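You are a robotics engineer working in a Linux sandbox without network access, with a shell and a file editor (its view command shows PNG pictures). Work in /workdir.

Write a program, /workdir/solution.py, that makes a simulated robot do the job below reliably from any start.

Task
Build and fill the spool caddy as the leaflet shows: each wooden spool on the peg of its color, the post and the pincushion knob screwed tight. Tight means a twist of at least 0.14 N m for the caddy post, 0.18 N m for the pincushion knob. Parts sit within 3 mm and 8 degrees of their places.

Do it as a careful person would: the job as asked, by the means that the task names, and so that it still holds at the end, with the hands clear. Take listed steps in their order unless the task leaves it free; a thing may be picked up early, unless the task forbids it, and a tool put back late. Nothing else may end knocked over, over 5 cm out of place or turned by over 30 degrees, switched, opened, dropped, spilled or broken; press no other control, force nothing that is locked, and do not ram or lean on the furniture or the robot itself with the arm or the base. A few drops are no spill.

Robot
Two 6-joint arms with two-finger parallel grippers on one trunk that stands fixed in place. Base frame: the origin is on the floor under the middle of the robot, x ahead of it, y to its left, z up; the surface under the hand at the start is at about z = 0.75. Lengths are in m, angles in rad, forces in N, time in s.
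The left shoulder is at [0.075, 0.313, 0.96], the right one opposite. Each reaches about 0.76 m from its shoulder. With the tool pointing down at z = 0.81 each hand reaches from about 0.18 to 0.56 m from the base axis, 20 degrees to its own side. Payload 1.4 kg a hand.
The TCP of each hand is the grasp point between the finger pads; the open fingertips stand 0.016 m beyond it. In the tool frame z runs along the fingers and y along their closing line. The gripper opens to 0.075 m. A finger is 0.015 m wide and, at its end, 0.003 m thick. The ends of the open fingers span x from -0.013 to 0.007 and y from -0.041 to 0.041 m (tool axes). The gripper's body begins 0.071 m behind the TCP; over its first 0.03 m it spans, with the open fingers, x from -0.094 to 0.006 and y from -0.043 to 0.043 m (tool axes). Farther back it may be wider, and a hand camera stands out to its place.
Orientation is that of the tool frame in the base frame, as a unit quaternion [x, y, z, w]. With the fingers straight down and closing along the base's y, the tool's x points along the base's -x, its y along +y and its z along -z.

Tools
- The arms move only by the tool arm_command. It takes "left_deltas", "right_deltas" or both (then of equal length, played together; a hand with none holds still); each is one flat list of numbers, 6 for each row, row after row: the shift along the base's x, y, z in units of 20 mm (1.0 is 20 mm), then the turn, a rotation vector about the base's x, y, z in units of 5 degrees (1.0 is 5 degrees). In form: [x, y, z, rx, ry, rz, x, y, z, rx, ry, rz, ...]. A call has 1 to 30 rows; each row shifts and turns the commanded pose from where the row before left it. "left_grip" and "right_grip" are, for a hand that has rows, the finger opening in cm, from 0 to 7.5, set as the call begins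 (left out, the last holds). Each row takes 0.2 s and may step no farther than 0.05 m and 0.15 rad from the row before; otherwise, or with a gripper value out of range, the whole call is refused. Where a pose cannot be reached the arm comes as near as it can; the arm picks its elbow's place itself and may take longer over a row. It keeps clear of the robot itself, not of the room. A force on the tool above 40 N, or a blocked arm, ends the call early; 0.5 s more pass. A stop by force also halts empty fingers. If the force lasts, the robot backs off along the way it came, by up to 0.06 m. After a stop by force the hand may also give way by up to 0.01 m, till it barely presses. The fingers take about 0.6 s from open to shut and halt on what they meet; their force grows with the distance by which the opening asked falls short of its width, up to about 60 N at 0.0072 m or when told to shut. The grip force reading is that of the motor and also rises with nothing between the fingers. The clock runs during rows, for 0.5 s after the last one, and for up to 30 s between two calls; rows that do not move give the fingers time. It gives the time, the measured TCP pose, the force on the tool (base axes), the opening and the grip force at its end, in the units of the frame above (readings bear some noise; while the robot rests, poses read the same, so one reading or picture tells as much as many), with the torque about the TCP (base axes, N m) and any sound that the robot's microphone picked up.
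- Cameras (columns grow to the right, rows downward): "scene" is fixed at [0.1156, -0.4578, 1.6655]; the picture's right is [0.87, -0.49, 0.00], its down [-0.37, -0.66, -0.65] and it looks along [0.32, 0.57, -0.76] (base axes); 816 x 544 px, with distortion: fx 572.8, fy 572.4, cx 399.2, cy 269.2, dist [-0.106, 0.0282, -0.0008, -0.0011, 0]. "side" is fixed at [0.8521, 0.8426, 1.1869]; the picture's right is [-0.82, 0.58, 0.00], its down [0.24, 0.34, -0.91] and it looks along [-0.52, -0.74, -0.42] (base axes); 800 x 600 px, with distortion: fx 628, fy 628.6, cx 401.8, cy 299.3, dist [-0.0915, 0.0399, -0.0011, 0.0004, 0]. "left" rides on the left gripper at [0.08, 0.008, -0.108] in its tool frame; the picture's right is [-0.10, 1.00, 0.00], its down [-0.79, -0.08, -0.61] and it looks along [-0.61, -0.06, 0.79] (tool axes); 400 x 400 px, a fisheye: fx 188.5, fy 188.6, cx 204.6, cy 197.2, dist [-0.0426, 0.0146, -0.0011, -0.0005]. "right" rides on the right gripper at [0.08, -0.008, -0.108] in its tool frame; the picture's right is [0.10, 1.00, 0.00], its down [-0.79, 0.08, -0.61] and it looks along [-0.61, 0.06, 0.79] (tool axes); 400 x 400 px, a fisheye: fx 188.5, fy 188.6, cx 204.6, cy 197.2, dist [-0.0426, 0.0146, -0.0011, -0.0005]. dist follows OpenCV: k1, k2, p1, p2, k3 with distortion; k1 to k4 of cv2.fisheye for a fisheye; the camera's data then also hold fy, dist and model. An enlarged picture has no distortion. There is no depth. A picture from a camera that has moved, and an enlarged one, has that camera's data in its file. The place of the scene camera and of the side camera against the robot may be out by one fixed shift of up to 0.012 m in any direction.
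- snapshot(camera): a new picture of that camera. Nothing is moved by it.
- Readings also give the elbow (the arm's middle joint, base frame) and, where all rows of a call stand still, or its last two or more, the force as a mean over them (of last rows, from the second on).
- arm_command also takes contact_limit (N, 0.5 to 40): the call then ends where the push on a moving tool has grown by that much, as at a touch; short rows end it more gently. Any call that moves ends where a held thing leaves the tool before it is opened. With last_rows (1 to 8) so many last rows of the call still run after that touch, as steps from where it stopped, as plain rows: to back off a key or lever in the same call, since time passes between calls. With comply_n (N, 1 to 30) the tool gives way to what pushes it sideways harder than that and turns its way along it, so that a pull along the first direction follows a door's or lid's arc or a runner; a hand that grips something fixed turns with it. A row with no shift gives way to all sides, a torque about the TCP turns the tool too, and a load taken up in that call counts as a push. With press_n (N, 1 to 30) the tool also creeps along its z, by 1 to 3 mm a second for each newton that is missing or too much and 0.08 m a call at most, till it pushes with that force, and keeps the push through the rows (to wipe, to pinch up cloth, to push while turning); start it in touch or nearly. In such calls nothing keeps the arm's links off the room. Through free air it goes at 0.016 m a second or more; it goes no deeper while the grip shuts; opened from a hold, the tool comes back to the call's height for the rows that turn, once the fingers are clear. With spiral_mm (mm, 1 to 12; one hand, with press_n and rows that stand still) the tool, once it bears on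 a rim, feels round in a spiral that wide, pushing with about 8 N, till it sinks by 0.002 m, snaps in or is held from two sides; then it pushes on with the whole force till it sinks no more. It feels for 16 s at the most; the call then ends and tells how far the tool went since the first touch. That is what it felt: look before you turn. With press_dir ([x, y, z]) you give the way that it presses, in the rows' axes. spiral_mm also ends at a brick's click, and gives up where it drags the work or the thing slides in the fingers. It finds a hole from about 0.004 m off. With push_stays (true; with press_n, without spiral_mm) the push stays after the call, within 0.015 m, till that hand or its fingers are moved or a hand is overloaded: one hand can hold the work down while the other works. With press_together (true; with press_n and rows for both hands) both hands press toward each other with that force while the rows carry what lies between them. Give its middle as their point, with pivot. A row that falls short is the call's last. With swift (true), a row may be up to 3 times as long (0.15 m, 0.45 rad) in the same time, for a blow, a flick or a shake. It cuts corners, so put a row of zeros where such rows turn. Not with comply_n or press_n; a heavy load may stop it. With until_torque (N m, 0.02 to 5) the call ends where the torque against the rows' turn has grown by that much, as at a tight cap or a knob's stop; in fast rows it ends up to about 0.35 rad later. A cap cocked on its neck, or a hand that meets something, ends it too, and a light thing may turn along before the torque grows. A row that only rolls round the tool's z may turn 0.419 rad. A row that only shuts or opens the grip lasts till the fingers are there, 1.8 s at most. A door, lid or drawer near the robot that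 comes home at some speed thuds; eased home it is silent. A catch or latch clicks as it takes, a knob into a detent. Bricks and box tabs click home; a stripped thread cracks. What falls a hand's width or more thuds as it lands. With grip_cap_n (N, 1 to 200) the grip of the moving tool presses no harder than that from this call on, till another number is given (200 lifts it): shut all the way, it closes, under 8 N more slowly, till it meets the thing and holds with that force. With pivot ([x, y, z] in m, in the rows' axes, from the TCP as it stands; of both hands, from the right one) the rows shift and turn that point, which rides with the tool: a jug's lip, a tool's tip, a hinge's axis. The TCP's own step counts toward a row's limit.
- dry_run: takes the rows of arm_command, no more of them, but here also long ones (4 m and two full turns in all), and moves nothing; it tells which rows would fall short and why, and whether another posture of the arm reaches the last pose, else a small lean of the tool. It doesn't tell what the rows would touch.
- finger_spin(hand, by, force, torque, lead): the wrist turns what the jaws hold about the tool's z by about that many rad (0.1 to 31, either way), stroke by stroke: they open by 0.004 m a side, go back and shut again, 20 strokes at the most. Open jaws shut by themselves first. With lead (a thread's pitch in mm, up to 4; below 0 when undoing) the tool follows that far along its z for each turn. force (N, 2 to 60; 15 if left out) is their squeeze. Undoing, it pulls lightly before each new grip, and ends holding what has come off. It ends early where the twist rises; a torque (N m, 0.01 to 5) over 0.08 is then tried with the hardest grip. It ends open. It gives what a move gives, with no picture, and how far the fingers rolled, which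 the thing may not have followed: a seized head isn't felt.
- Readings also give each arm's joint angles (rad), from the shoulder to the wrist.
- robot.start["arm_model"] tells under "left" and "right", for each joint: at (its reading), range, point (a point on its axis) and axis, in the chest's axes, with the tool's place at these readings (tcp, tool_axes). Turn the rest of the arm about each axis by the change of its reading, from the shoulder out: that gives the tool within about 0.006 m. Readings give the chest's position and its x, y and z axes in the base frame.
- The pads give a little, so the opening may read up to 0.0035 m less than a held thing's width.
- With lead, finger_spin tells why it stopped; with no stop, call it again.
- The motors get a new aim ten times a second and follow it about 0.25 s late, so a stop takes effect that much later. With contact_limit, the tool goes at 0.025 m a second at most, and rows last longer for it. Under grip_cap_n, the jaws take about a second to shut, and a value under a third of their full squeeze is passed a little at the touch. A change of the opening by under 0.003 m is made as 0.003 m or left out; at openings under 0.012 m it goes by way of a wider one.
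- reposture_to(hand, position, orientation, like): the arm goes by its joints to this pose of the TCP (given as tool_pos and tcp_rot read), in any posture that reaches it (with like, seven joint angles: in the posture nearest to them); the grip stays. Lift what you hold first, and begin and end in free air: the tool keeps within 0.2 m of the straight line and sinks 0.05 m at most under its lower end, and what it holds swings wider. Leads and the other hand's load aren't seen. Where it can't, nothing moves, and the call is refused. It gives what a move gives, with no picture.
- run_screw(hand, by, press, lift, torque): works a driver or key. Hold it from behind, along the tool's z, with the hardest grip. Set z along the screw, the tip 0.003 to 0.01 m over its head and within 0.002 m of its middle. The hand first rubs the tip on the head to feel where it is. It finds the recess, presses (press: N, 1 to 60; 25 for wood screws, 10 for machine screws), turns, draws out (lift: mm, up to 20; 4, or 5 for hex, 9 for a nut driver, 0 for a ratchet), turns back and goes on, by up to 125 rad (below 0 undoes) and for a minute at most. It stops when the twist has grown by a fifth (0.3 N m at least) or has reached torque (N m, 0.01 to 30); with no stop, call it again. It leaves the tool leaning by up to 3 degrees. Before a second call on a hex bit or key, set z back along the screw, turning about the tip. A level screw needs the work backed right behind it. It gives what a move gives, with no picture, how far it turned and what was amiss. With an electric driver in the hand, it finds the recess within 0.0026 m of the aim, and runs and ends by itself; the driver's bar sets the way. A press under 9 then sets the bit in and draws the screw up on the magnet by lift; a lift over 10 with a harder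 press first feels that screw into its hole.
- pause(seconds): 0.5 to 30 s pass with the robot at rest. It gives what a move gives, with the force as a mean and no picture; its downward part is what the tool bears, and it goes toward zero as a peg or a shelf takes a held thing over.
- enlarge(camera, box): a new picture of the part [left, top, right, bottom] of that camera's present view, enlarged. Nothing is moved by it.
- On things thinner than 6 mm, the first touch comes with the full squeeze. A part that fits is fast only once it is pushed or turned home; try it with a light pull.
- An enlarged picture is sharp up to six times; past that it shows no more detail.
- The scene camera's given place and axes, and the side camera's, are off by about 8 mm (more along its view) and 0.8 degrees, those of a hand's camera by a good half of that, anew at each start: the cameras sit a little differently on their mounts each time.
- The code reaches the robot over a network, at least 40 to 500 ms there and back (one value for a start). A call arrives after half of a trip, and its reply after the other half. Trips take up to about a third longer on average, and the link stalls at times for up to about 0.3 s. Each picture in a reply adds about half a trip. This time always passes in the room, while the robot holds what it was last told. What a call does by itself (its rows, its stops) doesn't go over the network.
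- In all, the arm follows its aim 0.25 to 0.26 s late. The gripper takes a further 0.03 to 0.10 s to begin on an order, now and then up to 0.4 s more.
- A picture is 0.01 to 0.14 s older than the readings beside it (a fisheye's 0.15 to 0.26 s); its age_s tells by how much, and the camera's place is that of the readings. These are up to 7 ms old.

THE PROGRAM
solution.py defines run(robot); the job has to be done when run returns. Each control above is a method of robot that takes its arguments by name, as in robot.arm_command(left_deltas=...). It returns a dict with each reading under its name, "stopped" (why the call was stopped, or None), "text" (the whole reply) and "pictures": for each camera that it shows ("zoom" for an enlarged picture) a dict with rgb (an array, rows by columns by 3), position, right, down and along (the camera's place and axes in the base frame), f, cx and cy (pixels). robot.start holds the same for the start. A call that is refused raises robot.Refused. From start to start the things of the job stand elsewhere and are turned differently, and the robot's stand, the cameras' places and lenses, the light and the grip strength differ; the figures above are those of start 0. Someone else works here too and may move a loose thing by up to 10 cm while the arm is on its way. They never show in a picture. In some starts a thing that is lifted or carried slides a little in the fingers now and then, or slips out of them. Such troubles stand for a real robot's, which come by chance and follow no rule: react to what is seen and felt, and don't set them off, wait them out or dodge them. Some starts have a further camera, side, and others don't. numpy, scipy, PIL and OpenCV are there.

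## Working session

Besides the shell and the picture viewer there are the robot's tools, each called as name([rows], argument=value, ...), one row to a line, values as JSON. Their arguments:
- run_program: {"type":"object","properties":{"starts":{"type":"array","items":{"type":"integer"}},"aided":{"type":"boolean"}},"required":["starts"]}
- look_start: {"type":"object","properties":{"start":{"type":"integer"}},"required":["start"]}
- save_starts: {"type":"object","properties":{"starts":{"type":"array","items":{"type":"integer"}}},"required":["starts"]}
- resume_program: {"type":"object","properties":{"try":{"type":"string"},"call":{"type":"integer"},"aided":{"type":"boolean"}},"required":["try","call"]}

Start 0 reads:
clock: 0.0
left_tool_pos: [0.2352, 0.4906, 0.9664]
left_tcp_rot: [-0.004, 1.0, 0.003, -0.006]
left_force: [0.0, 0.0, 0.1]
left_moment: [0.01, 0.0, 0.02]
left_opening: 0.0751
left_finger_force: 0.0
left_joint angles: [-0.71, 0.077, 0.0, 1.801, 1.269, 1.581, -0.703]
left_elbow: [0.091, 0.326, 1.2231]
right_tool_pos: [0.2823, -0.4289, 0.9675]
right_tcp_rot: [0.005, 1.0, -0.003, -0.009]
right_force: [0.1, -0.2, 0.9]
right_moment: [-0.01, 0.06, 0.01]
right_opening: 0.0751
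right_finger_force: 0.0
right_joint angles: [-0.445, 0.105, 0.0, 1.766, 1.283, 1.583, -0.435]
right_elbow: [0.103, -0.3209, 1.2229]
chest position: [0.0, 0.0002, 0.96]
chest axes: [[1.0, -0.0004, 0.0], [0.0004, 1.0, 0.0], [0.0, 0.0, 1.0]]
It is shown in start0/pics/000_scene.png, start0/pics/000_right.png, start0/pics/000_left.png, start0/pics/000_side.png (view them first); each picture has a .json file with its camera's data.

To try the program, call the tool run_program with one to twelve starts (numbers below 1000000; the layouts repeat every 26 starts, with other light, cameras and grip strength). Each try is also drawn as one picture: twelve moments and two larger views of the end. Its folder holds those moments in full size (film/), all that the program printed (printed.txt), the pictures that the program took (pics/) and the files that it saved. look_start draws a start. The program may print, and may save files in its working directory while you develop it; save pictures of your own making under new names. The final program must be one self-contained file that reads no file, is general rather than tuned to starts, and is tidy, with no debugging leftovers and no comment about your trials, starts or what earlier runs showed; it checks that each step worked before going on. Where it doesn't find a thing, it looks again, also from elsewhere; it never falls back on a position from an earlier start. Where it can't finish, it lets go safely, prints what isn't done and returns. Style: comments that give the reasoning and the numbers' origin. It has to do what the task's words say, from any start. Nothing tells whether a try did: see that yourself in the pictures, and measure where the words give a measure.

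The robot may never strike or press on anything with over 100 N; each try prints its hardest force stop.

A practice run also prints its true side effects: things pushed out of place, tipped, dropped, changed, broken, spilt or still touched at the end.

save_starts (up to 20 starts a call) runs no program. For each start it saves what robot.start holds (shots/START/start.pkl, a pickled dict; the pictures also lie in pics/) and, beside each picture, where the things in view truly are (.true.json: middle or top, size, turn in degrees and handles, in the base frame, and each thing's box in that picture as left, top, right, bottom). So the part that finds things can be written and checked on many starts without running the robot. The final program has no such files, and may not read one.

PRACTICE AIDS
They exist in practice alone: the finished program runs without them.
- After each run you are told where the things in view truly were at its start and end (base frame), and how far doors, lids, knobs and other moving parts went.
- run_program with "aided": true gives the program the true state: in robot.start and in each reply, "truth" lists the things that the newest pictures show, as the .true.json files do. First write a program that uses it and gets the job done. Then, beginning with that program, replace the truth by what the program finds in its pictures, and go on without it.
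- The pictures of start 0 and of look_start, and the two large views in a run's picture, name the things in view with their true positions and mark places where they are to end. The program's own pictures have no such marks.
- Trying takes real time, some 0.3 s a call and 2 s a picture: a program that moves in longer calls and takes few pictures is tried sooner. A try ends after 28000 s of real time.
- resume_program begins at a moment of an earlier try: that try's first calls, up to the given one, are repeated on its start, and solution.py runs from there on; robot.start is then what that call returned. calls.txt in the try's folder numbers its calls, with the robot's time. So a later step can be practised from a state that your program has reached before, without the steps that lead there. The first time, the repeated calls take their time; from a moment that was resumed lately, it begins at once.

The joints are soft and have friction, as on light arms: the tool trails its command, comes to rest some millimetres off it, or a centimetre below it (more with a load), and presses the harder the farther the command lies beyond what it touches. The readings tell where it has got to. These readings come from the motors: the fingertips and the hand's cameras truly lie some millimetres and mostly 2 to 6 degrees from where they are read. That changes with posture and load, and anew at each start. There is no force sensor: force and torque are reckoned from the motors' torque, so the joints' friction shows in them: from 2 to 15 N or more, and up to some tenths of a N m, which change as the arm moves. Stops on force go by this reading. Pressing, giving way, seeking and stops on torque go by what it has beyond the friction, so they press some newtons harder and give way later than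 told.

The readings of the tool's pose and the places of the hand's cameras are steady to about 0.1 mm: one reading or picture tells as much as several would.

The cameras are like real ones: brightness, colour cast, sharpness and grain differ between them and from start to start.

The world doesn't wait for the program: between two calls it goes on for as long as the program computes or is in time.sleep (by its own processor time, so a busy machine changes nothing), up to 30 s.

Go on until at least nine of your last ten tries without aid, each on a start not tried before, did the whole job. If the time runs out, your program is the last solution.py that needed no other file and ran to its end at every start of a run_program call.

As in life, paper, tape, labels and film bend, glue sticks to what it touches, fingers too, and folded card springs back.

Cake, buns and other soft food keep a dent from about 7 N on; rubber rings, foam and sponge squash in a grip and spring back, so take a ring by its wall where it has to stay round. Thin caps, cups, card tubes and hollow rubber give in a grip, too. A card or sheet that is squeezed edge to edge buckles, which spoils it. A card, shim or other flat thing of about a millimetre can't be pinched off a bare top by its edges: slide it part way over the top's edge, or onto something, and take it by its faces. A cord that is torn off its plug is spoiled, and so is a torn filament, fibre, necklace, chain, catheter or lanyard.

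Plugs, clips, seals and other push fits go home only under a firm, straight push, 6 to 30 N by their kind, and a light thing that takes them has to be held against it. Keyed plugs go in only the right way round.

```bash
cd /workdir; ls -laR . | head -60; cat start0/pics/*.json; nproc; python3 -V
```

```text
.:
total 16
drwxr-xr-x  4 agent agent 4096 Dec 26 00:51 .
drwxr-xr-x 22 root  root  4096 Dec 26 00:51 ..
drwxr-xr-x  2 agent agent 4096 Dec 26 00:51 pics
drwxr-xr-x  3 agent agent 4096 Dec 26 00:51 start0

./pics:
total 8
drwxr-xr-x 2 agent agent 4096 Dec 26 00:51 .
drwxr-xr-x 4 agent agent 4096 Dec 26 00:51 ..

./start0:
total 12
drwxr-xr-x 3 agent agent 4096 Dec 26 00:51 .
drwxr-xr-x 4 agent agent 4096 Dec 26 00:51 ..
drwxr-xr-x 2 agent agent 4096 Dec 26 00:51 pics

./start0/pics:
total 1820
drwxr-xr-x 2 agent agent   4096 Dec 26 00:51 .
drwxr-xr-x 3 agent agent   4096 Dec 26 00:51 ..
-rw-r--r-- 1 agent agent    274 Jan  1  1970 000_left.json
-rw-r--r-- 1 agent agent 233361 Jan  1  1970 000_left.png
-rw-r--r-- 1 agent agent    276 Jan  1  1970 000_right.json
-rw-r--r-- 1 agent agent 252174 Jan  1  1970 000_right.png
-rw-r--r-- 1 agent agent    277 Jan  1  1970 000_scene.json
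-rw-r--r-- 1 agent agent 663130 Jan  1  1970 000_scene.png
-rw-r--r-- 1 agent agent    277 Jan  1  1970 000_side.json
-rw-r--r-- 1 agent agent 686811 Jan  1  1970 000_side.png
{"position": [0.1563, 0.4972, 1.0746], "right": [0.0893, 0.996, 0.0035], "down": [0.7951, -0.0734, 0.602], "along": [0.5999, -0.051, -0.7986], "f": 188.5, "cx": 204.6, "cy": 197.2, "fy": 188.6, "dist": [-0.0426, 0.0146, -0.0011, -0.0005], "model": "fisheye", "age_s": 0.217}{"position": [0.2044, -0.4349, 1.0773], "right": [-0.0889, 0.996, -0.0034], "down": [0.7988, 0.0733, 0.5972], "along": [0.595, 0.0504, -0.8022], "f": 188.5, "cx": 204.6, "cy": 197.2, "fy": 188.6, "dist": [-0.0426, 0.0146, -0.0011, -0.0005], "model": "fisheye", "age_s": 0.222}{"position": [0.1156, -0.4578, 1.6655], "right": [0.8737, -0.4865, 0.0], "down": [-0.369, -0.6626, -0.6517], "along": [0.3171, 0.5694, -0.7584], "f": 572.8, "cx": 399.2, "cy": 269.2, "fy": 572.4, "dist": [-0.106, 0.0282, -0.0008, -0.0011, 0], "model": "radial", "age_s": 0.037}{"position": [0.8521, 0.8426, 1.1869], "right": [-0.8175, 0.5759, 0.0], "down": [0.2392, 0.3396, -0.9097], "along": [-0.5238, -0.7437, -0.4154], "f": 628.0, "cx": 401.8, "cy": 299.3, "fy": 628.6, "dist": [-0.0915, 0.0399, -0.0011, 0.0004, 0], "model": "radial", "age_s": 0.018}2
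Python 3.13.15
```

View /workdir/start0/pics/000_scene.png

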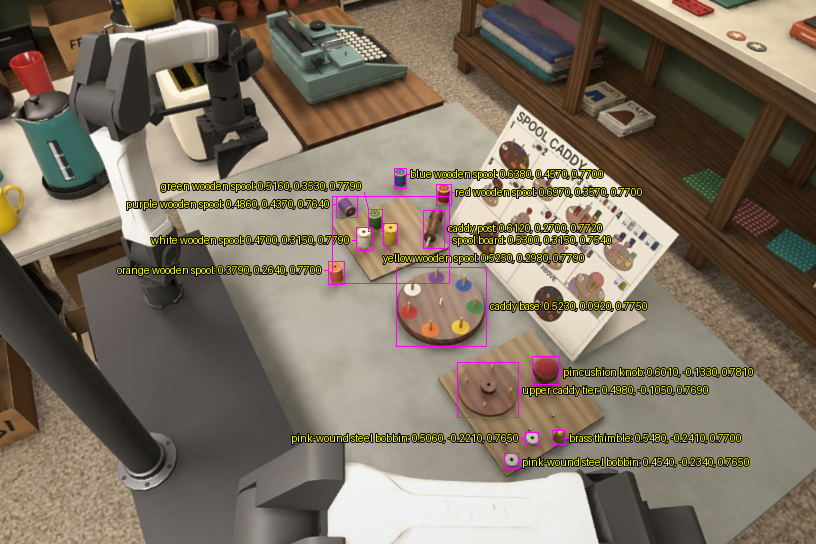

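View /workdir/start0/pics/000_side.png

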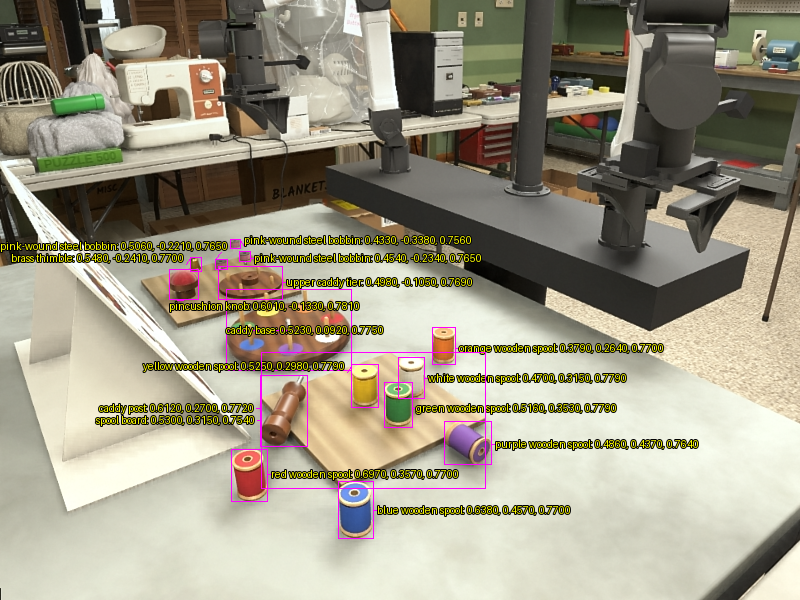

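View /workdir/start0/pics/000_left.png

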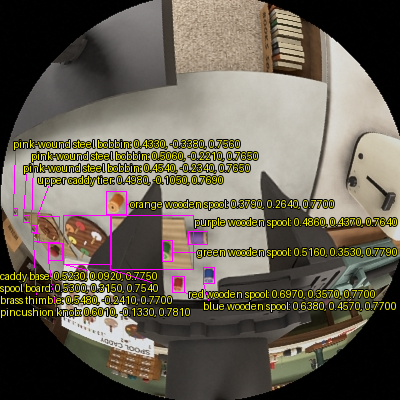

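View /workdir/start0/pics/000_right.png

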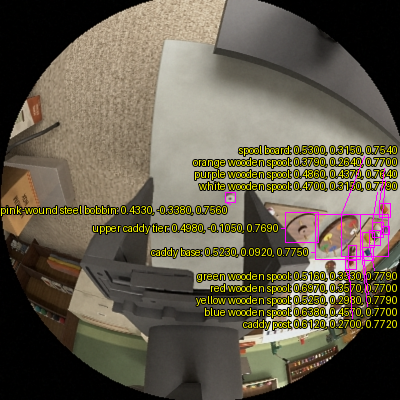

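```bash
cd /workdir; cat > solution.py <<'EOF'
import pickle
def run(robot):
    s = robot.start
    print({k: v for k, v in s.items() if k != 'pictures'})
    for box in ([440, 90, 690, 370], [480, 95, 590, 205], [540,140,650,250], [570,190,680,300], [450,160,560,270], [490,220,600,330], [520,260,630,370], [385,255,495,360], [440,330,610,490], [320,160,460,290]):
        r = robot.enlarge(camera='scene', box=box)
        print(r['text'])
        print({k: v for k, v in r['pictures']['zoom'].items() if k != 'rgb'}, r['pictures']['zoom']['rgb'].shape)
    for box in ([210,280,360,390],[250,340,500,540],[140,230,290,330]):
        r = robot.enlarge(camera='side', box=box)
EOF
```

```text
(no output)
```

run_program(starts=[0], aided=true)

```text
start 0: the program ran to its end; ended at 2 s after 13 calls; force stops 0; side effects: none; picture: runs/001_start0/film.png
truly, at the start (base frame, m): caddy base middle [0.523, 0.092, 0.775], turned -101.0 degrees; green wooden spool middle [0.516, 0.353, 0.779], turned -168.0 degrees; white wooden spool middle [0.47, 0.315, 0.779], turned 180.0 degrees; red wooden spool middle [0.697, 0.357, 0.77], turned 95.0 degrees; purple wooden spool middle [0.486, 0.437, 0.764], turned 4.0 degrees; yellow wooden spool middle [0.525, 0.298, 0.779], turned -5.0 degrees; blue wooden spool middle [0.638, 0.457, 0.77], turned -156.0 degrees; orange wooden spool middle [0.379, 0.264, 0.77], turned -92.0 degrees; upper caddy tier middle [0.498, -0.105, 0.769], turned -90.0 degrees; pink-wound steel bobbin middle [0.454, -0.234, 0.765], turned -163.0 degrees; pink-wound steel bobbin middle [0.506, -0.221, 0.765], turned -90.0 degrees; pink-wound steel bobbin middle [0.433, -0.338, 0.756], turned 144.0 degrees; brass thimble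 middle [0.548, -0.241, 0.77], turned 180.0 degrees; caddy post middle [0.612, 0.27, 0.772], turned -32.0 degrees; pincushion knob middle [0.601, -0.133, 0.781], turned 55.0 degrees; spool board middle [0.53, 0.315, 0.754], turned -90.0 degrees
truly, at the end (base frame, m): caddy base middle [0.523, 0.092, 0.775], turned -101.0 degrees; green wooden spool middle [0.516, 0.353, 0.779], turned -168.0 degrees; white wooden spool middle [0.47, 0.315, 0.779], turned 180.0 degrees; red wooden spool middle [0.697, 0.357, 0.77], turned 95.0 degrees; purple wooden spool middle [0.486, 0.437, 0.764], turned 4.0 degrees; yellow wooden spool middle [0.525, 0.298, 0.779], turned -5.0 degrees; blue wooden spool middle [0.638, 0.457, 0.77], turned -156.0 degrees; orange wooden spool middle [0.379, 0.264, 0.77], turned -92.0 degrees; upper caddy tier middle [0.498, -0.105, 0.769], turned -90.0 degrees; pink-wound steel bobbin middle [0.454, -0.234, 0.765], turned -163.0 degrees; pink-wound steel bobbin middle [0.506, -0.221, 0.765], turned -90.0 degrees; pink-wound steel bobbin middle [0.433, -0.338, 0.756], turned 144.0 degrees; brass thimble middle [0.548, -0.241, 0.77], turned 180.0 degrees; caddy post middle [0.612, 0.27, 0.772], turned -32.0 degrees; pincushion knob middle [0.601, -0.133, 0.781], turned 55.0 degrees; spool board middle [0.53, 0.315, 0.754], turned -90.0 degrees
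ong': array([ 0.3171,  0.5694, -0.7584]), 'f': 2731.9, 'cx': -251.0, 'cy': 849.2, 'age_s': 0.048} (542, 816, 3)
4.78 times; it has an f, cx and cy of its own
{'position': array([ 0.1156, -0.4578,  1.6655]), 'right': array([ 0.8737, -0.4865,  0.    ]), 'down': array([-0.369 , -0.6626, -0.6517]), 'along': array([ 0.3171,  0.5694, -0.7584]), 'f': 2740.5, 'cx': -547.6, 'cy': 634.2, 'age_s': 0.034} (542, 816, 3)
4.79 times; it has an f, cx and cy of its own
{'position': array([ 0.1156, -0.4578,  1.6655]), 'right': array([ 0.8737, -0.4865,  0.    ]), 'down': array([-0.369 , -0.6626, -0.6517]), 'along': array([ 0.3171,  0.5694, -0.7584]), 'f': 2742.7, 'cx': -697.4, 'cy': 389.6, 'age_s': 0.021} (542, 816, 3)
4.86 times; it has an f, cx and cy of its own
{'position': array([ 0.1156, -0.4578,  1.6655]), 'right': array([ 0.8737, -0.4865,  0.    ]), 'down': array([-0.369 , -0.6626, -0.6517]), 'along': array([ 0.3171,  0.5694, -0.7584]), 'f': 2786.5, 'cx': -112.1, 'cy': 537.9, 'age_s': 0.041} (542, 816, 3)
4.85 times; it has an f, cx and cy of its own
{'position': array([ 0.1156, -0.4578,  1.6655]), 'right': array([ 0.8737, -0.4865,  0.    ]), 'down': array([-0.369 , -0.6626, -0.6517]), 'along': array([ 0.3171,  0.5694, -0.7584]), 'f': 2777.7, 'cx': -307.5, 'cy': 241.7, 'age_s': 0.038} (542, 816, 3)
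4.82 times; it has an f, cx and cy of its own
{'position': array([ 0.1156, -0.4578,  1.6655]), 'right': array([ 0.8737, -0.4865,  0.    ]), 'down': array([-0.369 , -0.6626, -0.6517]), 'along': array([ 0.3171,  0.5694, -0.7584]), 'f': 2760.1, 'cx': -453.2, 'cy': 44.5, 'age_s': 0.025} (542, 816, 3)
5.13 times; it has an f, cx and cy of its own
{'position': array([ 0.1156, -0.4578,  1.6655]), 'right': array([ 0.8737, -0.4865,  0.    ]), 'down': array([-0.369 , -0.6626, -0.6517]), 'along': array([ 0.3171,  0.5694, -0.7584]), 'f': 2936.8, 'cx': 197.2, 'cy': 73.0, 'age_s': 0.035} (542, 816, 3)
3.24 times; it has an f, cx and cy of its own
{'position': array([ 0.1156, -0.4578,  1.6655]), 'right': array([ 0.8737, -0.4865,  0.    ]), 'down': array([-0.369 , -0.6626, -0.6517]), 'along': array([ 0.3171,  0.5694, -0.7584]), 'f': 1856.2, 'cx': -11.1, 'cy': -197.7, 'age_s': 0.022} (542, 816, 3)
4.15 times; it has an f, cx and cy of its own
{'position': array([ 0.1156, -0.4578,  1.6655]), 'right': array([ 0.8737, -0.4865,  0.    ]), 'down': array([-0.369 , -0.6626, -0.6517]), 'along': array([ 0.3171,  0.5694, -0.7584]), 'f': 2376.3, 'cx': 446.1, 'cy': 455.3, 'age_s': 0.018} (542, 816, 3)
```

save_starts(starts=[0,1,2,3,4,5,6,7,8,9,10,11,12])

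```text
shots/0: start.pkl, pics/000_scene.true.json, pics/000_right.true.json, pics/000_left.true.json, pics/000_side.true.json
shots/1: start.pkl, pics/000_scene.true.json, pics/000_right.true.json, pics/000_left.true.json, pics/000_side.true.json
shots/2: start.pkl, pics/000_scene.true.json, pics/000_right.true.json, pics/000_left.true.json, pics/000_side.true.json
shots/3: start.pkl, pics/000_scene.true.json, pics/000_right.true.json, pics/000_left.true.json, pics/000_side.true.json
shots/4: start.pkl, pics/000_scene.true.json, pics/000_right.true.json, pics/000_left.true.json, pics/000_side.true.json
shots/5: start.pkl, pics/000_scene.true.json, pics/000_right.true.json, pics/000_left.true.json, pics/000_side.true.json
shots/6: start.pkl, pics/000_scene.true.json, pics/000_right.true.json, pics/000_left.true.json, pics/000_side.true.json
shots/7: start.pkl, pics/000_scene.true.json, pics/000_right.true.json, pics/000_left.true.json, pics/000_side.true.json
shots/8: start.pkl, pics/000_scene.true.json, pics/000_right.true.json, pics/000_left.true.json, pics/000_side.true.json
shots/9: start.pkl, pics/000_scene.true.json, pics/000_right.true.json, pics/000_left.true.json, pics/000_side.true.json
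shots/10: start.pkl, pics/000_scene.true.json, pics/000_right.true.json, pics/000_left.true.json, pics/000_side.true.json
shots/11: start.pkl, pics/000_scene.true.json, pics/000_right.true.json, pics/000_left.true.json, pics/000_side.true.json
shots/12: start.pkl, pics/000_scene.true.json, pics/000_right.true.json, pics/000_left.true.json, pics/000_side.true.json
```

```bash
cd /workdir; ls -R runs/001_start0; head -c 6000 runs/001_start0/printed.txt; cat runs/001_start0/calls.txt; cat shots/0/pics/000_scene.true.json
```

```text
runs/001_start0:
calls.txt
film
film.png
pics
printed.txt
solution.py

runs/001_start0/film:
00_0s.png
01_0s.png
02_0s.png
03_0s.png
04_0s.png
05_0s.png
06_2s.png
07_2s.png
08_2s.png
09_2s.png
10_2s.png
11_2s.png

runs/001_start0/pics:
000_left.json
000_left.png
000_right.json
000_right.png
000_scene.json
000_scene.png
000_side.json
000_side.png
001_zoom.json
001_zoom.png
002_zoom.json
002_zoom.png
003_zoom.json
003_zoom.png
004_zoom.json
004_zoom.png
005_zoom.json
005_zoom.png
006_zoom.json
006_zoom.png
007_zoom.json
007_zoom.png
008_zoom.json
008_zoom.png
009_zoom.json
009_zoom.png
010_zoom.json
010_zoom.png
011_zoom.json
011_zoom.png
012_zoom.json
012_zoom.png
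013_zoom.json
013_zoom.png
{'stopped': None, 'text': 'clock: 0.0\nleft_tool_pos: [0.2352, 0.4906, 0.9664]\nleft_tcp_rot: [-0.004, 1.0, 0.003, -0.006]\nleft_force: [0.0, 0.0, 0.1]\nleft_moment: [0.01, 0.0, 0.02]\nleft_opening: 0.0751\nleft_finger_force: 0.0\nleft_joint angles: [-0.71, 0.077, 0.0, 1.801, 1.269, 1.581, -0.703]\nleft_elbow: [0.091, 0.326, 1.2231]\nright_tool_pos: [0.2823, -0.4289, 0.9675]\nright_tcp_rot: [0.005, 1.0, -0.003, -0.009]\nright_force: [0.1, -0.2, 0.9]\nright_moment: [-0.01, 0.06, 0.01]\nright_opening: 0.0751\nright_finger_force: 0.0\nright_joint angles: [-0.445, 0.105, 0.0, 1.766, 1.283, 1.583, -0.435]\nright_elbow: [0.103, -0.3209, 1.2229]\nchest position: [0.0, 0.0002, 0.96]\nchest axes: [[1.0, -0.0004, 0.0], [0.0004, 1.0, 0.0], [0.0, 0.0, 1.0]]', 'clock': 0.0, 'left_tool_pos': [0.2352, 0.4906, 0.9664], 'left_tcp_rot': [-0.004, 1.0, 0.003, -0.006], 'left_force': [0.0, 0.0, 0.1], 'left_moment': [0.01, 0.0, 0.02], 'left_opening': 0.0751, 'left_finger_force': 0.0, 'left_joint angles': [-0.71, 0.077, 0.0, 1.801, 1.269, 1.581, -0.703], 'left_elbow': [0.091, 0.326, 1.2231], 'right_tool_pos': [0.2823, -0.4289, 0.9675], 'right_tcp_rot': [0.005, 1.0, -0.003, -0.009], 'right_force': [0.1, -0.2, 0.9], 'right_moment': [-0.01, 0.06, 0.01], 'right_opening': 0.0751, 'right_finger_force': 0.0, 'right_joint angles': [-0.445, 0.105, 0.0, 1.766, 1.283, 1.583, -0.435], 'right_elbow': [0.103, -0.3209, 1.2229], 'chest position': [0.0, 0.0002, 0.96], 'chest axes': [[1.0, -0.0004, 0.0], [0.0004, 1.0, 0.0], [0.0, 0.0, 1.0]], 'truth': [{'name': 'caddy base', 'centre': [0.523, 0.092, 0.775], 'size': [0.176, 0.176, 0.05], 'yaw': -101.0, 'tilt': 0, 'foot_top_z': [0.75, 0.8]}, {'name': 'green wooden spool', 'centre': [0.516, 0.353, 0.779], 'size': [0.03, 0.029, 0.04], 'yaw':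 -168.0, 'tilt': 0, 'foot_top_z': [0.759, 0.799]}, {'name': 'white wooden spool', 'centre': [0.47, 0.315, 0.779], 'size': [0.03, 0.029, 0.04], 'yaw': 180.0, 'tilt': 0, 'foot_top_z': [0.759, 0.799]}, {'name': 'red wooden spool', 'centre': [0.697, 0.357, 0.77], 'size': [0.03, 0.029, 0.04], 'yaw': 95.0, 'tilt': 0, 'foot_top_z': [0.75, 0.79]}, {'name': 'purple wooden spool', 'centre': [0.486, 0.437, 0.764], 'size': [0.03, 0.029, 0.04], 'yaw': 4.0, 'tilt': 90, 'foot_top_z': [0.746, 0.783]}, {'name': 'yellow wooden spool', 'centre': [0.525, 0.298, 0.779], 'size': [0.03, 0.029, 0.04], 'yaw': -5.0, 'tilt': 0, 'foot_top_z': [0.759, 0.799]}, {'name': 'blue wooden spool', 'centre': [0.638, 0.457, 0.77], 'size': [0.03, 0.029, 0.04], 'yaw': -156.0, 'tilt': 0, 'foot_top_z': [0.75, 0.79]}, {'name': 'orange wooden spool', 'centre': [0.379, 0.264, 0.77], 'size': [0.03, 0.029, 0.04], 'yaw': -92.0, 'tilt': 0, 'foot_top_z': [0.75, 0.79]}, {'name': 'upper caddy tier', 'centre': [0.498, -0.105, 0.769], 'size': [0.106, 0.106, 0.021], 'yaw': -90.0, 'tilt': 0, 'foot_top_z': [0.759, 0.78]}, {'name': 'pink-wound steel bobbin', 'centre': [0.454, -0.234, 0.765], 'size': [0.021, 0.02, 0.012], 'yaw': -163.0, 'tilt': 0, 'foot_top_z': [0.759, 0.77]}, {'name': 'pink-wound steel bobbin', 'centre': [0.506, -0.221, 0.765], 'size': [0.021, 0.02, 0.012], 'yaw': -90.0, 'tilt': 0, 'foot_top_z': [0.759, 0.77]}, {'name': 'pink-wound steel bobbin', 'centre': [0.433, -0.338, 0.756], 'size': [0.021, 0.02, 0.012], 'yaw': 144.0, 'tilt': 0, 'foot_top_z': [0.75, 0.761]}, {'name': 'brass thimble', 'centre': [0.548, -0.241, 0.77], 'size': [0.019, 0.019, 0.021], 'yaw': 180.0, 'tilt': 0, 'foot_top_z': [0.759, 0.78]}, {'name': 'caddy post', 'centre': [0.612, 0.27, 0.772], 'size': [0.03, 0.03, 0.11], 'yaw': -32.0, 'tilt': 87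, 'foot_top_z': [0.751, 0.793]}, {'name': 'pincushion knob', 'centre': [0.601, -0.133, 0.781], 'size': [0.046, 0.046, 0.045], 'yaw': 55.0, 'tilt': 0, 'foot_top_z': [0.759, 0.804]}, {'name': 'spool board', 'centre': [0.53, 0.315, 0.754], 'size': [0.19, 0.19, 0.009], 'yaw': -90.0, 'tilt': 0, 'foot_top_z': [0.75, 0.759]}], 'arm_model': {'left': {'at': [-0.71052, 0.07679, 0.0, 1.80153, 1.26868, 1.58197, -0.70407], 'range': [[-2.58309, 3.01942], [-1.53589, 2.05949], [0.0, 0.0], [0.03491, 3.05433], [-1.53589, 1.53589], [0.03491, 3.10669], [-2.05949, 2.05949]], 'point': [[0.06, 0.3, -0.0409], [0.0752, 0.313, 0.0], [0.0752, 0.313, 0.0], [0.0905, 0.3262, 0.2632], [0.2813, 0.4904, 0.2463], [0.3109, 0.5159, 0.172], [0.2805, 0.4903, 0.137]], 'axis': [[0.0, 0.0, -1.0], [-0.6523, 0.758, 0.0], [0.0, 0.0, 0.0], [-0.6523, 0.758, 0.0], [-0.6523, 0.758, 0.0], [0.758, 0.6523, -0.0054], [0.0114, -0.005, 0.9999]], 'slides': [False, False, False, False, False, False, False], 'tcp': [0.2351, 0.4907, 0.0065], 'tool_axes': [[-0.9999, -0.0066, 0.0114], [-0.0065, 1.0, 0.0051], [-0.0114, 0.005, -0.9999]]}, 'right': {'at': [-0.44454, 0.10542, 0.0, 1.76697, 1.28317, 1.58249, -0.43406], 'range': [[-2.58309, 3.01942], [-1.53589, 2.05949], [0.0, 0.0], [0.03491, 3.05433], [-1.53589, 1.53589], [0.03491, 3.10669], [-2.05949, 2.05949]], 'point': [[0.06, -0.3, -0.0409], [0.0781, -0.3086, 0.0], [0.0781, -0.3086, 0.0], [0.1031, -0.3205, 0.2625], [0.3304, -0.4288, 0.247], [0.3651, -0.4454, 0.1725], [0.3289, -0.4285, 0.1378]], 'axis': [[0.0, 0.0, 1.0], [0.4301, 0.9028, 0.0], [0.0, 0.0, 0.0], [0.4301, 0.9028, 0.0], [0.4301, 0.9028, 0.0], [-0.9027, 0.4301, 0.014], [-0.0177, -0.0045, -0.9998]], 'slides': [False, False, False, False, False, False, False], 'tcp': [0.2826, -0.4287, 0.0076], 'tool_axes': [[-0.9998, 0.0105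, 0.0176], [0.0104, 0.9999, -0.0047], [-0.0177, -0.0045, -0.9998]]}}}
1.87 times; it has an f, cx and cy of its own
{'position': array([ 0.1156, -0.4578,  1.6655]), 'right': array([ 0.8737, -0.4865,  0.    ]), 'down': array([-0.369 , -0.6626, -0.6517]), 'along': array([ 0.3171,  0.5694, -0.7584]), 'f': 1069.0, 'cx': 87.7, 'cy': 347.2, 'age_s': 0.027} (542, 816, 3)
4.77 times; it has an f, cx and cy of its own
{'position': array([ 0.1156, -0.4578,  1.6655]), 'right': array([ 0.8737, -0.4865,  0.    ]), 'down': array([-0.369 , -0.6626, -0.6517]), 'along': array([ 0.3171,  0.5694, -0.7584]), 'f': 2731.9, 'cx': -251.0,1 0.1 s enlarge
2 0.2 s enlarge
3 0.3 s enlarge
4 0.5 s enlarge
5 0.6 s enlarge
6 0.7 s enlarge
7 0.8 s enlarge
8 0.9 s enlarge
9 1.1 s enlarge
10 1.2 s enlarge
11 1.3 s enlarge
12 1.4 s enlarge
13 1.6 s enlarge
{"time_s": 0.0, "things": [{"name": "caddy base", "centre": [0.523, 0.092, 0.775], "size": [0.176, 0.176, 0.05], "yaw": -101.0, "tilt": 0, "foot_top_z": [0.75, 0.8], "box": [396, 267, 486, 346]}, {"name": "green wooden spool", "centre": [0.516, 0.353, 0.779], "size": [0.03, 0.029, 0.04], "yaw": -168.0, "tilt": 0, "foot_top_z": [0.759, 0.799], "box": [368, 209, 382, 231]}, {"name": "white wooden spool", "centre": [0.47, 0.315, 0.779], "size": [0.03, 0.029, 0.04], "yaw": 180.0, "tilt": 0, "foot_top_z": [0.759, 0.799], "box": [356, 227, 372, 250]}, {"name": "red wooden spool", "centre": [0.697, 0.357, 0.77], "size": [0.03, 0.029, 0.04], "yaw": 95.0, "tilt": 0, "foot_top_z": [0.75, 0.79], "box": [436, 184, 451, 205]}, {"name": "purple wooden spool", "centre": [0.486, 0.437, 0.764], "size": [0.03, 0.029, 0.04], "yaw": 4.0, "tilt": 90, "foot_top_z": [0.746, 0.783], "box": [336, 196, 357, 217]}, {"name": "yellow wooden spool", "centre": [0.525, 0.298, 0.779],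 "size": [0.03, 0.029, 0.04], "yaw": -5.0, "tilt": 0, "foot_top_z": [0.759, 0.799], "box": [383, 223, 397, 245]}, {"name": "blue wooden spool", "centre": [0.638, 0.457, 0.77], "size": [0.03, 0.029, 0.04], "yaw": -156.0, "tilt": 0, "foot_top_z": [0.75, 0.79], "box": [394, 168, 406, 188]}, {"name": "orange wooden spool", "centre": [0.379, 0.264, 0.77], "size": [0.03, 0.029, 0.04], "yaw": -92.0, "tilt": 0, "foot_top_z": [0.75, 0.79], "box": [328, 261, 344, 284]}, {"name": "upper caddy tier", "centre": [0.498, -0.105, 0.769], "size": [0.106, 0.106, 0.021], "yaw": -90.0, "tilt": 0, "foot_top_z": [0.759, 0.78], "box": [457, 362, 518, 417]}, {"name": "pink-wound steel bobbin", "centre": [0.454, -0.234, 0.765], "size": [0.021, 0.02, 0.012], "yaw": -163.0, "tilt": 0, "foot_top_z": [0.759, 0.77], "box": [504, 453, 518, 468]}, {"name": "pink-wound steel bobbin", "centre": [0.506, -0.221, 0.765], "size": [0.021, 0.02, 0.012], "yaw": -90.0, "tilt": 0, "foot_top_z": [0.759, 0.77], "box": [525, 432, 538, 447]}, {"name": "pink-wound steel bobbin", "centre": [0.433, -0.338, 0.756], "size": [0.021, 0.02, 0.012], "yaw": 144.0, "tilt": 0, "foot_top_z": [0.75, 0.761]}, {"name": "brass thimble", "centre": [0.548, -0.241, 0.77], "size": [0.019, 0.019, 0.021], "yaw": 180.0, "tilt": 0, "foot_top_z": [0.759, 0.78], "box": [552, 430, 565, 444]}, {"name": "caddy post", "centre": [0.612, 0.27, 0.772], "size": [0.03, 0.03, 0.11], "yaw": -32.0, "tilt": 87, "foot_top_z": [0.751, 0.793], "box": [423, 210, 444, 248]}, {"name": "pincushion knob", "centre": [0.601, -0.133, 0.781], "size": [0.046, 0.046, 0.045], "yaw": 55.0, "tilt": 0, "foot_top_z": [0.759, 0.804], "box": [532, 356, 559, 384]}, {"name": "spool board", "centre": [0.53, 0.315, 0.754], "size": [0.19, 0.19, 0.009], "yaw": -90.0, "tilt": 0, "foot_top_z":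 [0.75, 0.759], "box": [332, 196, 449, 283]}]}
```

View /workdir/runs/001_start0/pics/001_zoom.png

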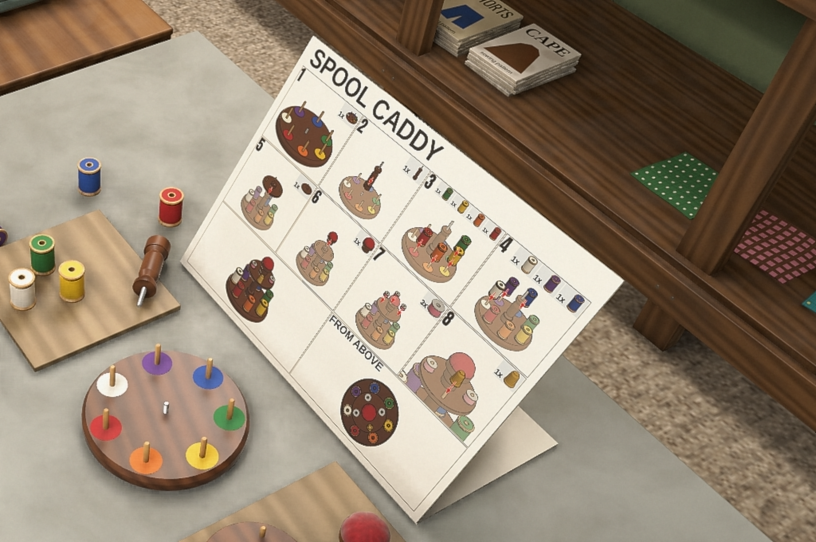

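View /workdir/runs/001_start0/pics/002_zoom.png

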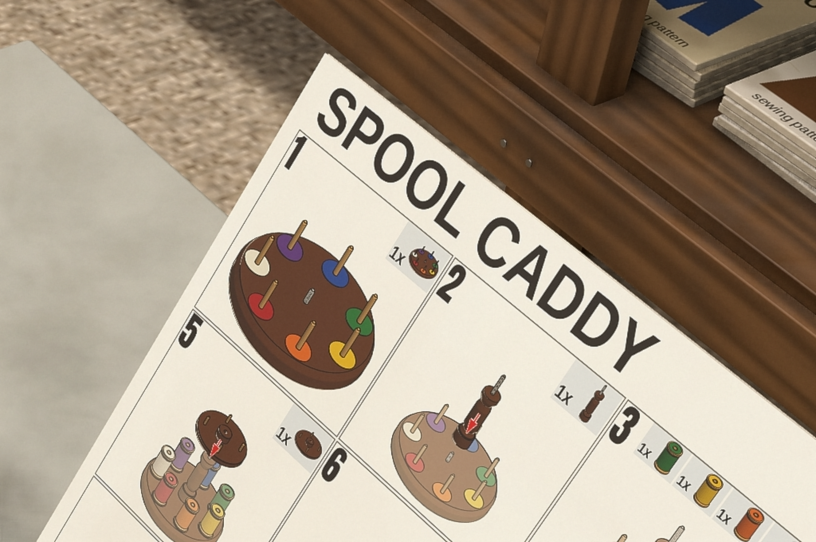

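View /workdir/runs/001_start0/pics/003_zoom.png

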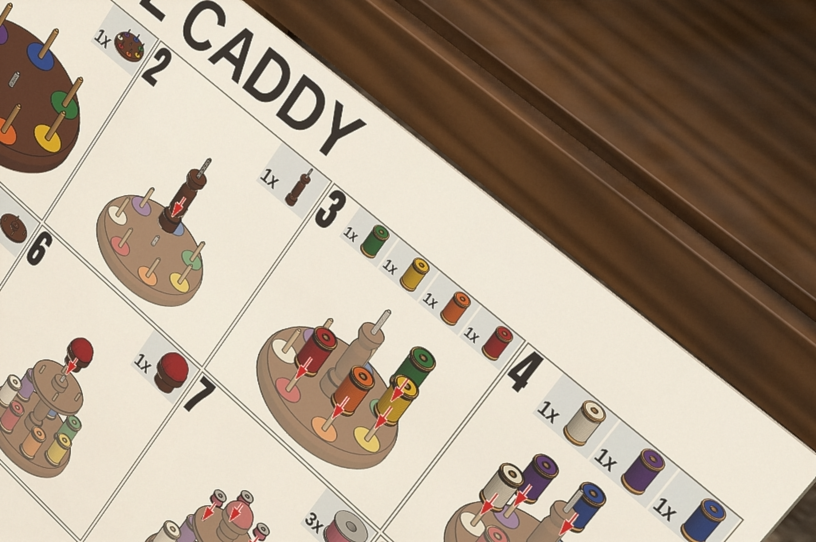

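View /workdir/runs/001_start0/pics/005_zoom.png

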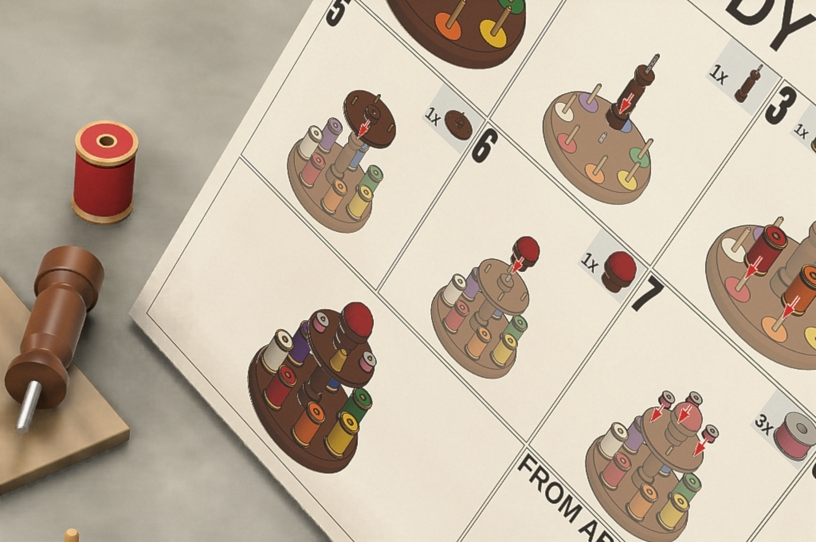

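View /workdir/runs/001_start0/pics/006_zoom.png

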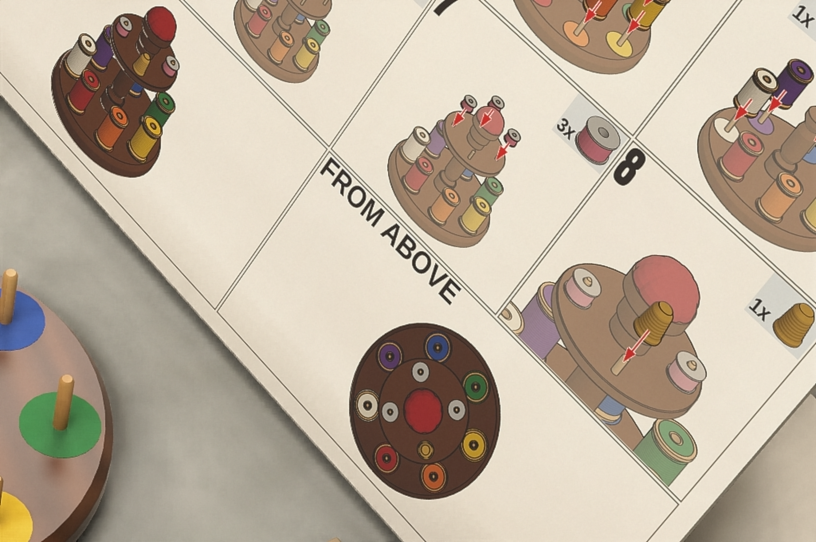

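View /workdir/runs/001_start0/pics/008_zoom.png

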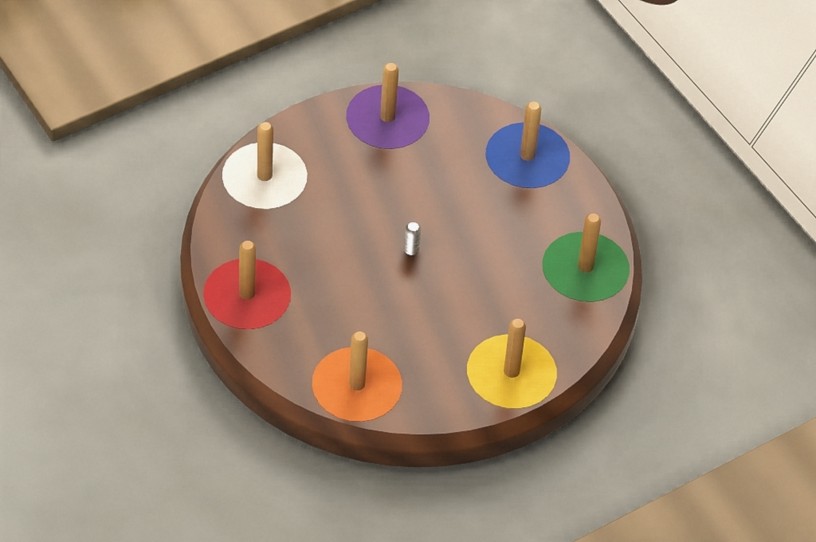

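View /workdir/runs/001_start0/pics/009_zoom.png

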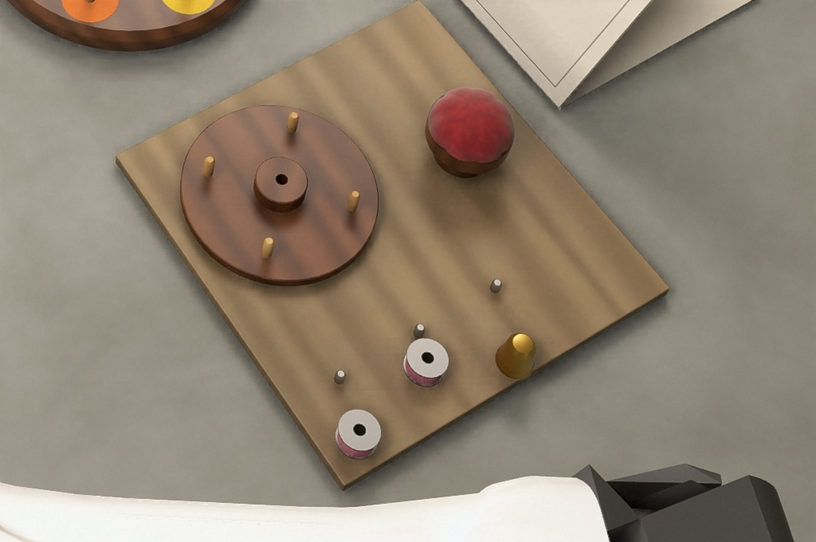

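View /workdir/runs/001_start0/pics/012_zoom.png

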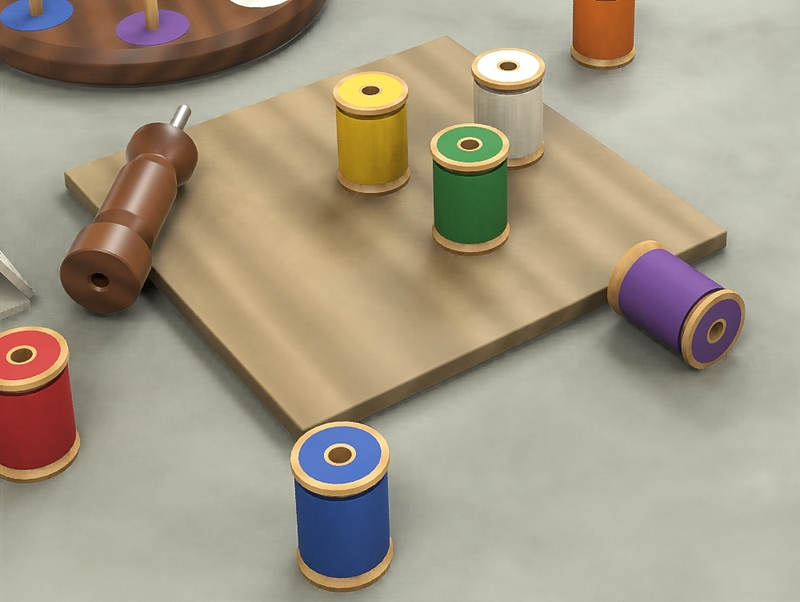

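View /workdir/runs/001_start0/pics/013_zoom.png

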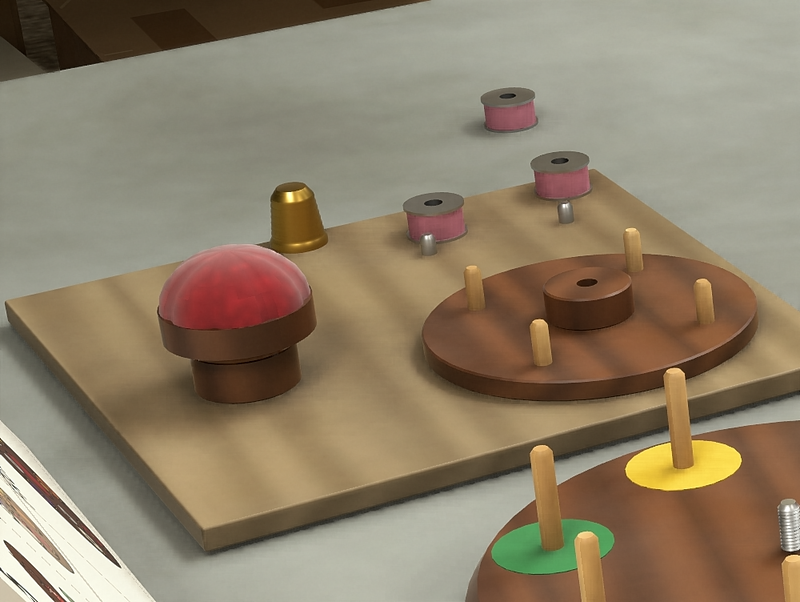

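save_starts(starts=[13,14,15])

```text
shots/13: start.pkl, pics/000_scene.true.json, pics/000_right.true.json, pics/000_left.true.json, pics/000_side.true.json
shots/14: start.pkl, pics/000_scene.true.json, pics/000_right.true.json, pics/000_left.true.json, pics/000_side.true.json
shots/15: start.pkl, pics/000_scene.true.json, pics/000_right.true.json, pics/000_left.true.json, pics/000_side.true.json
```

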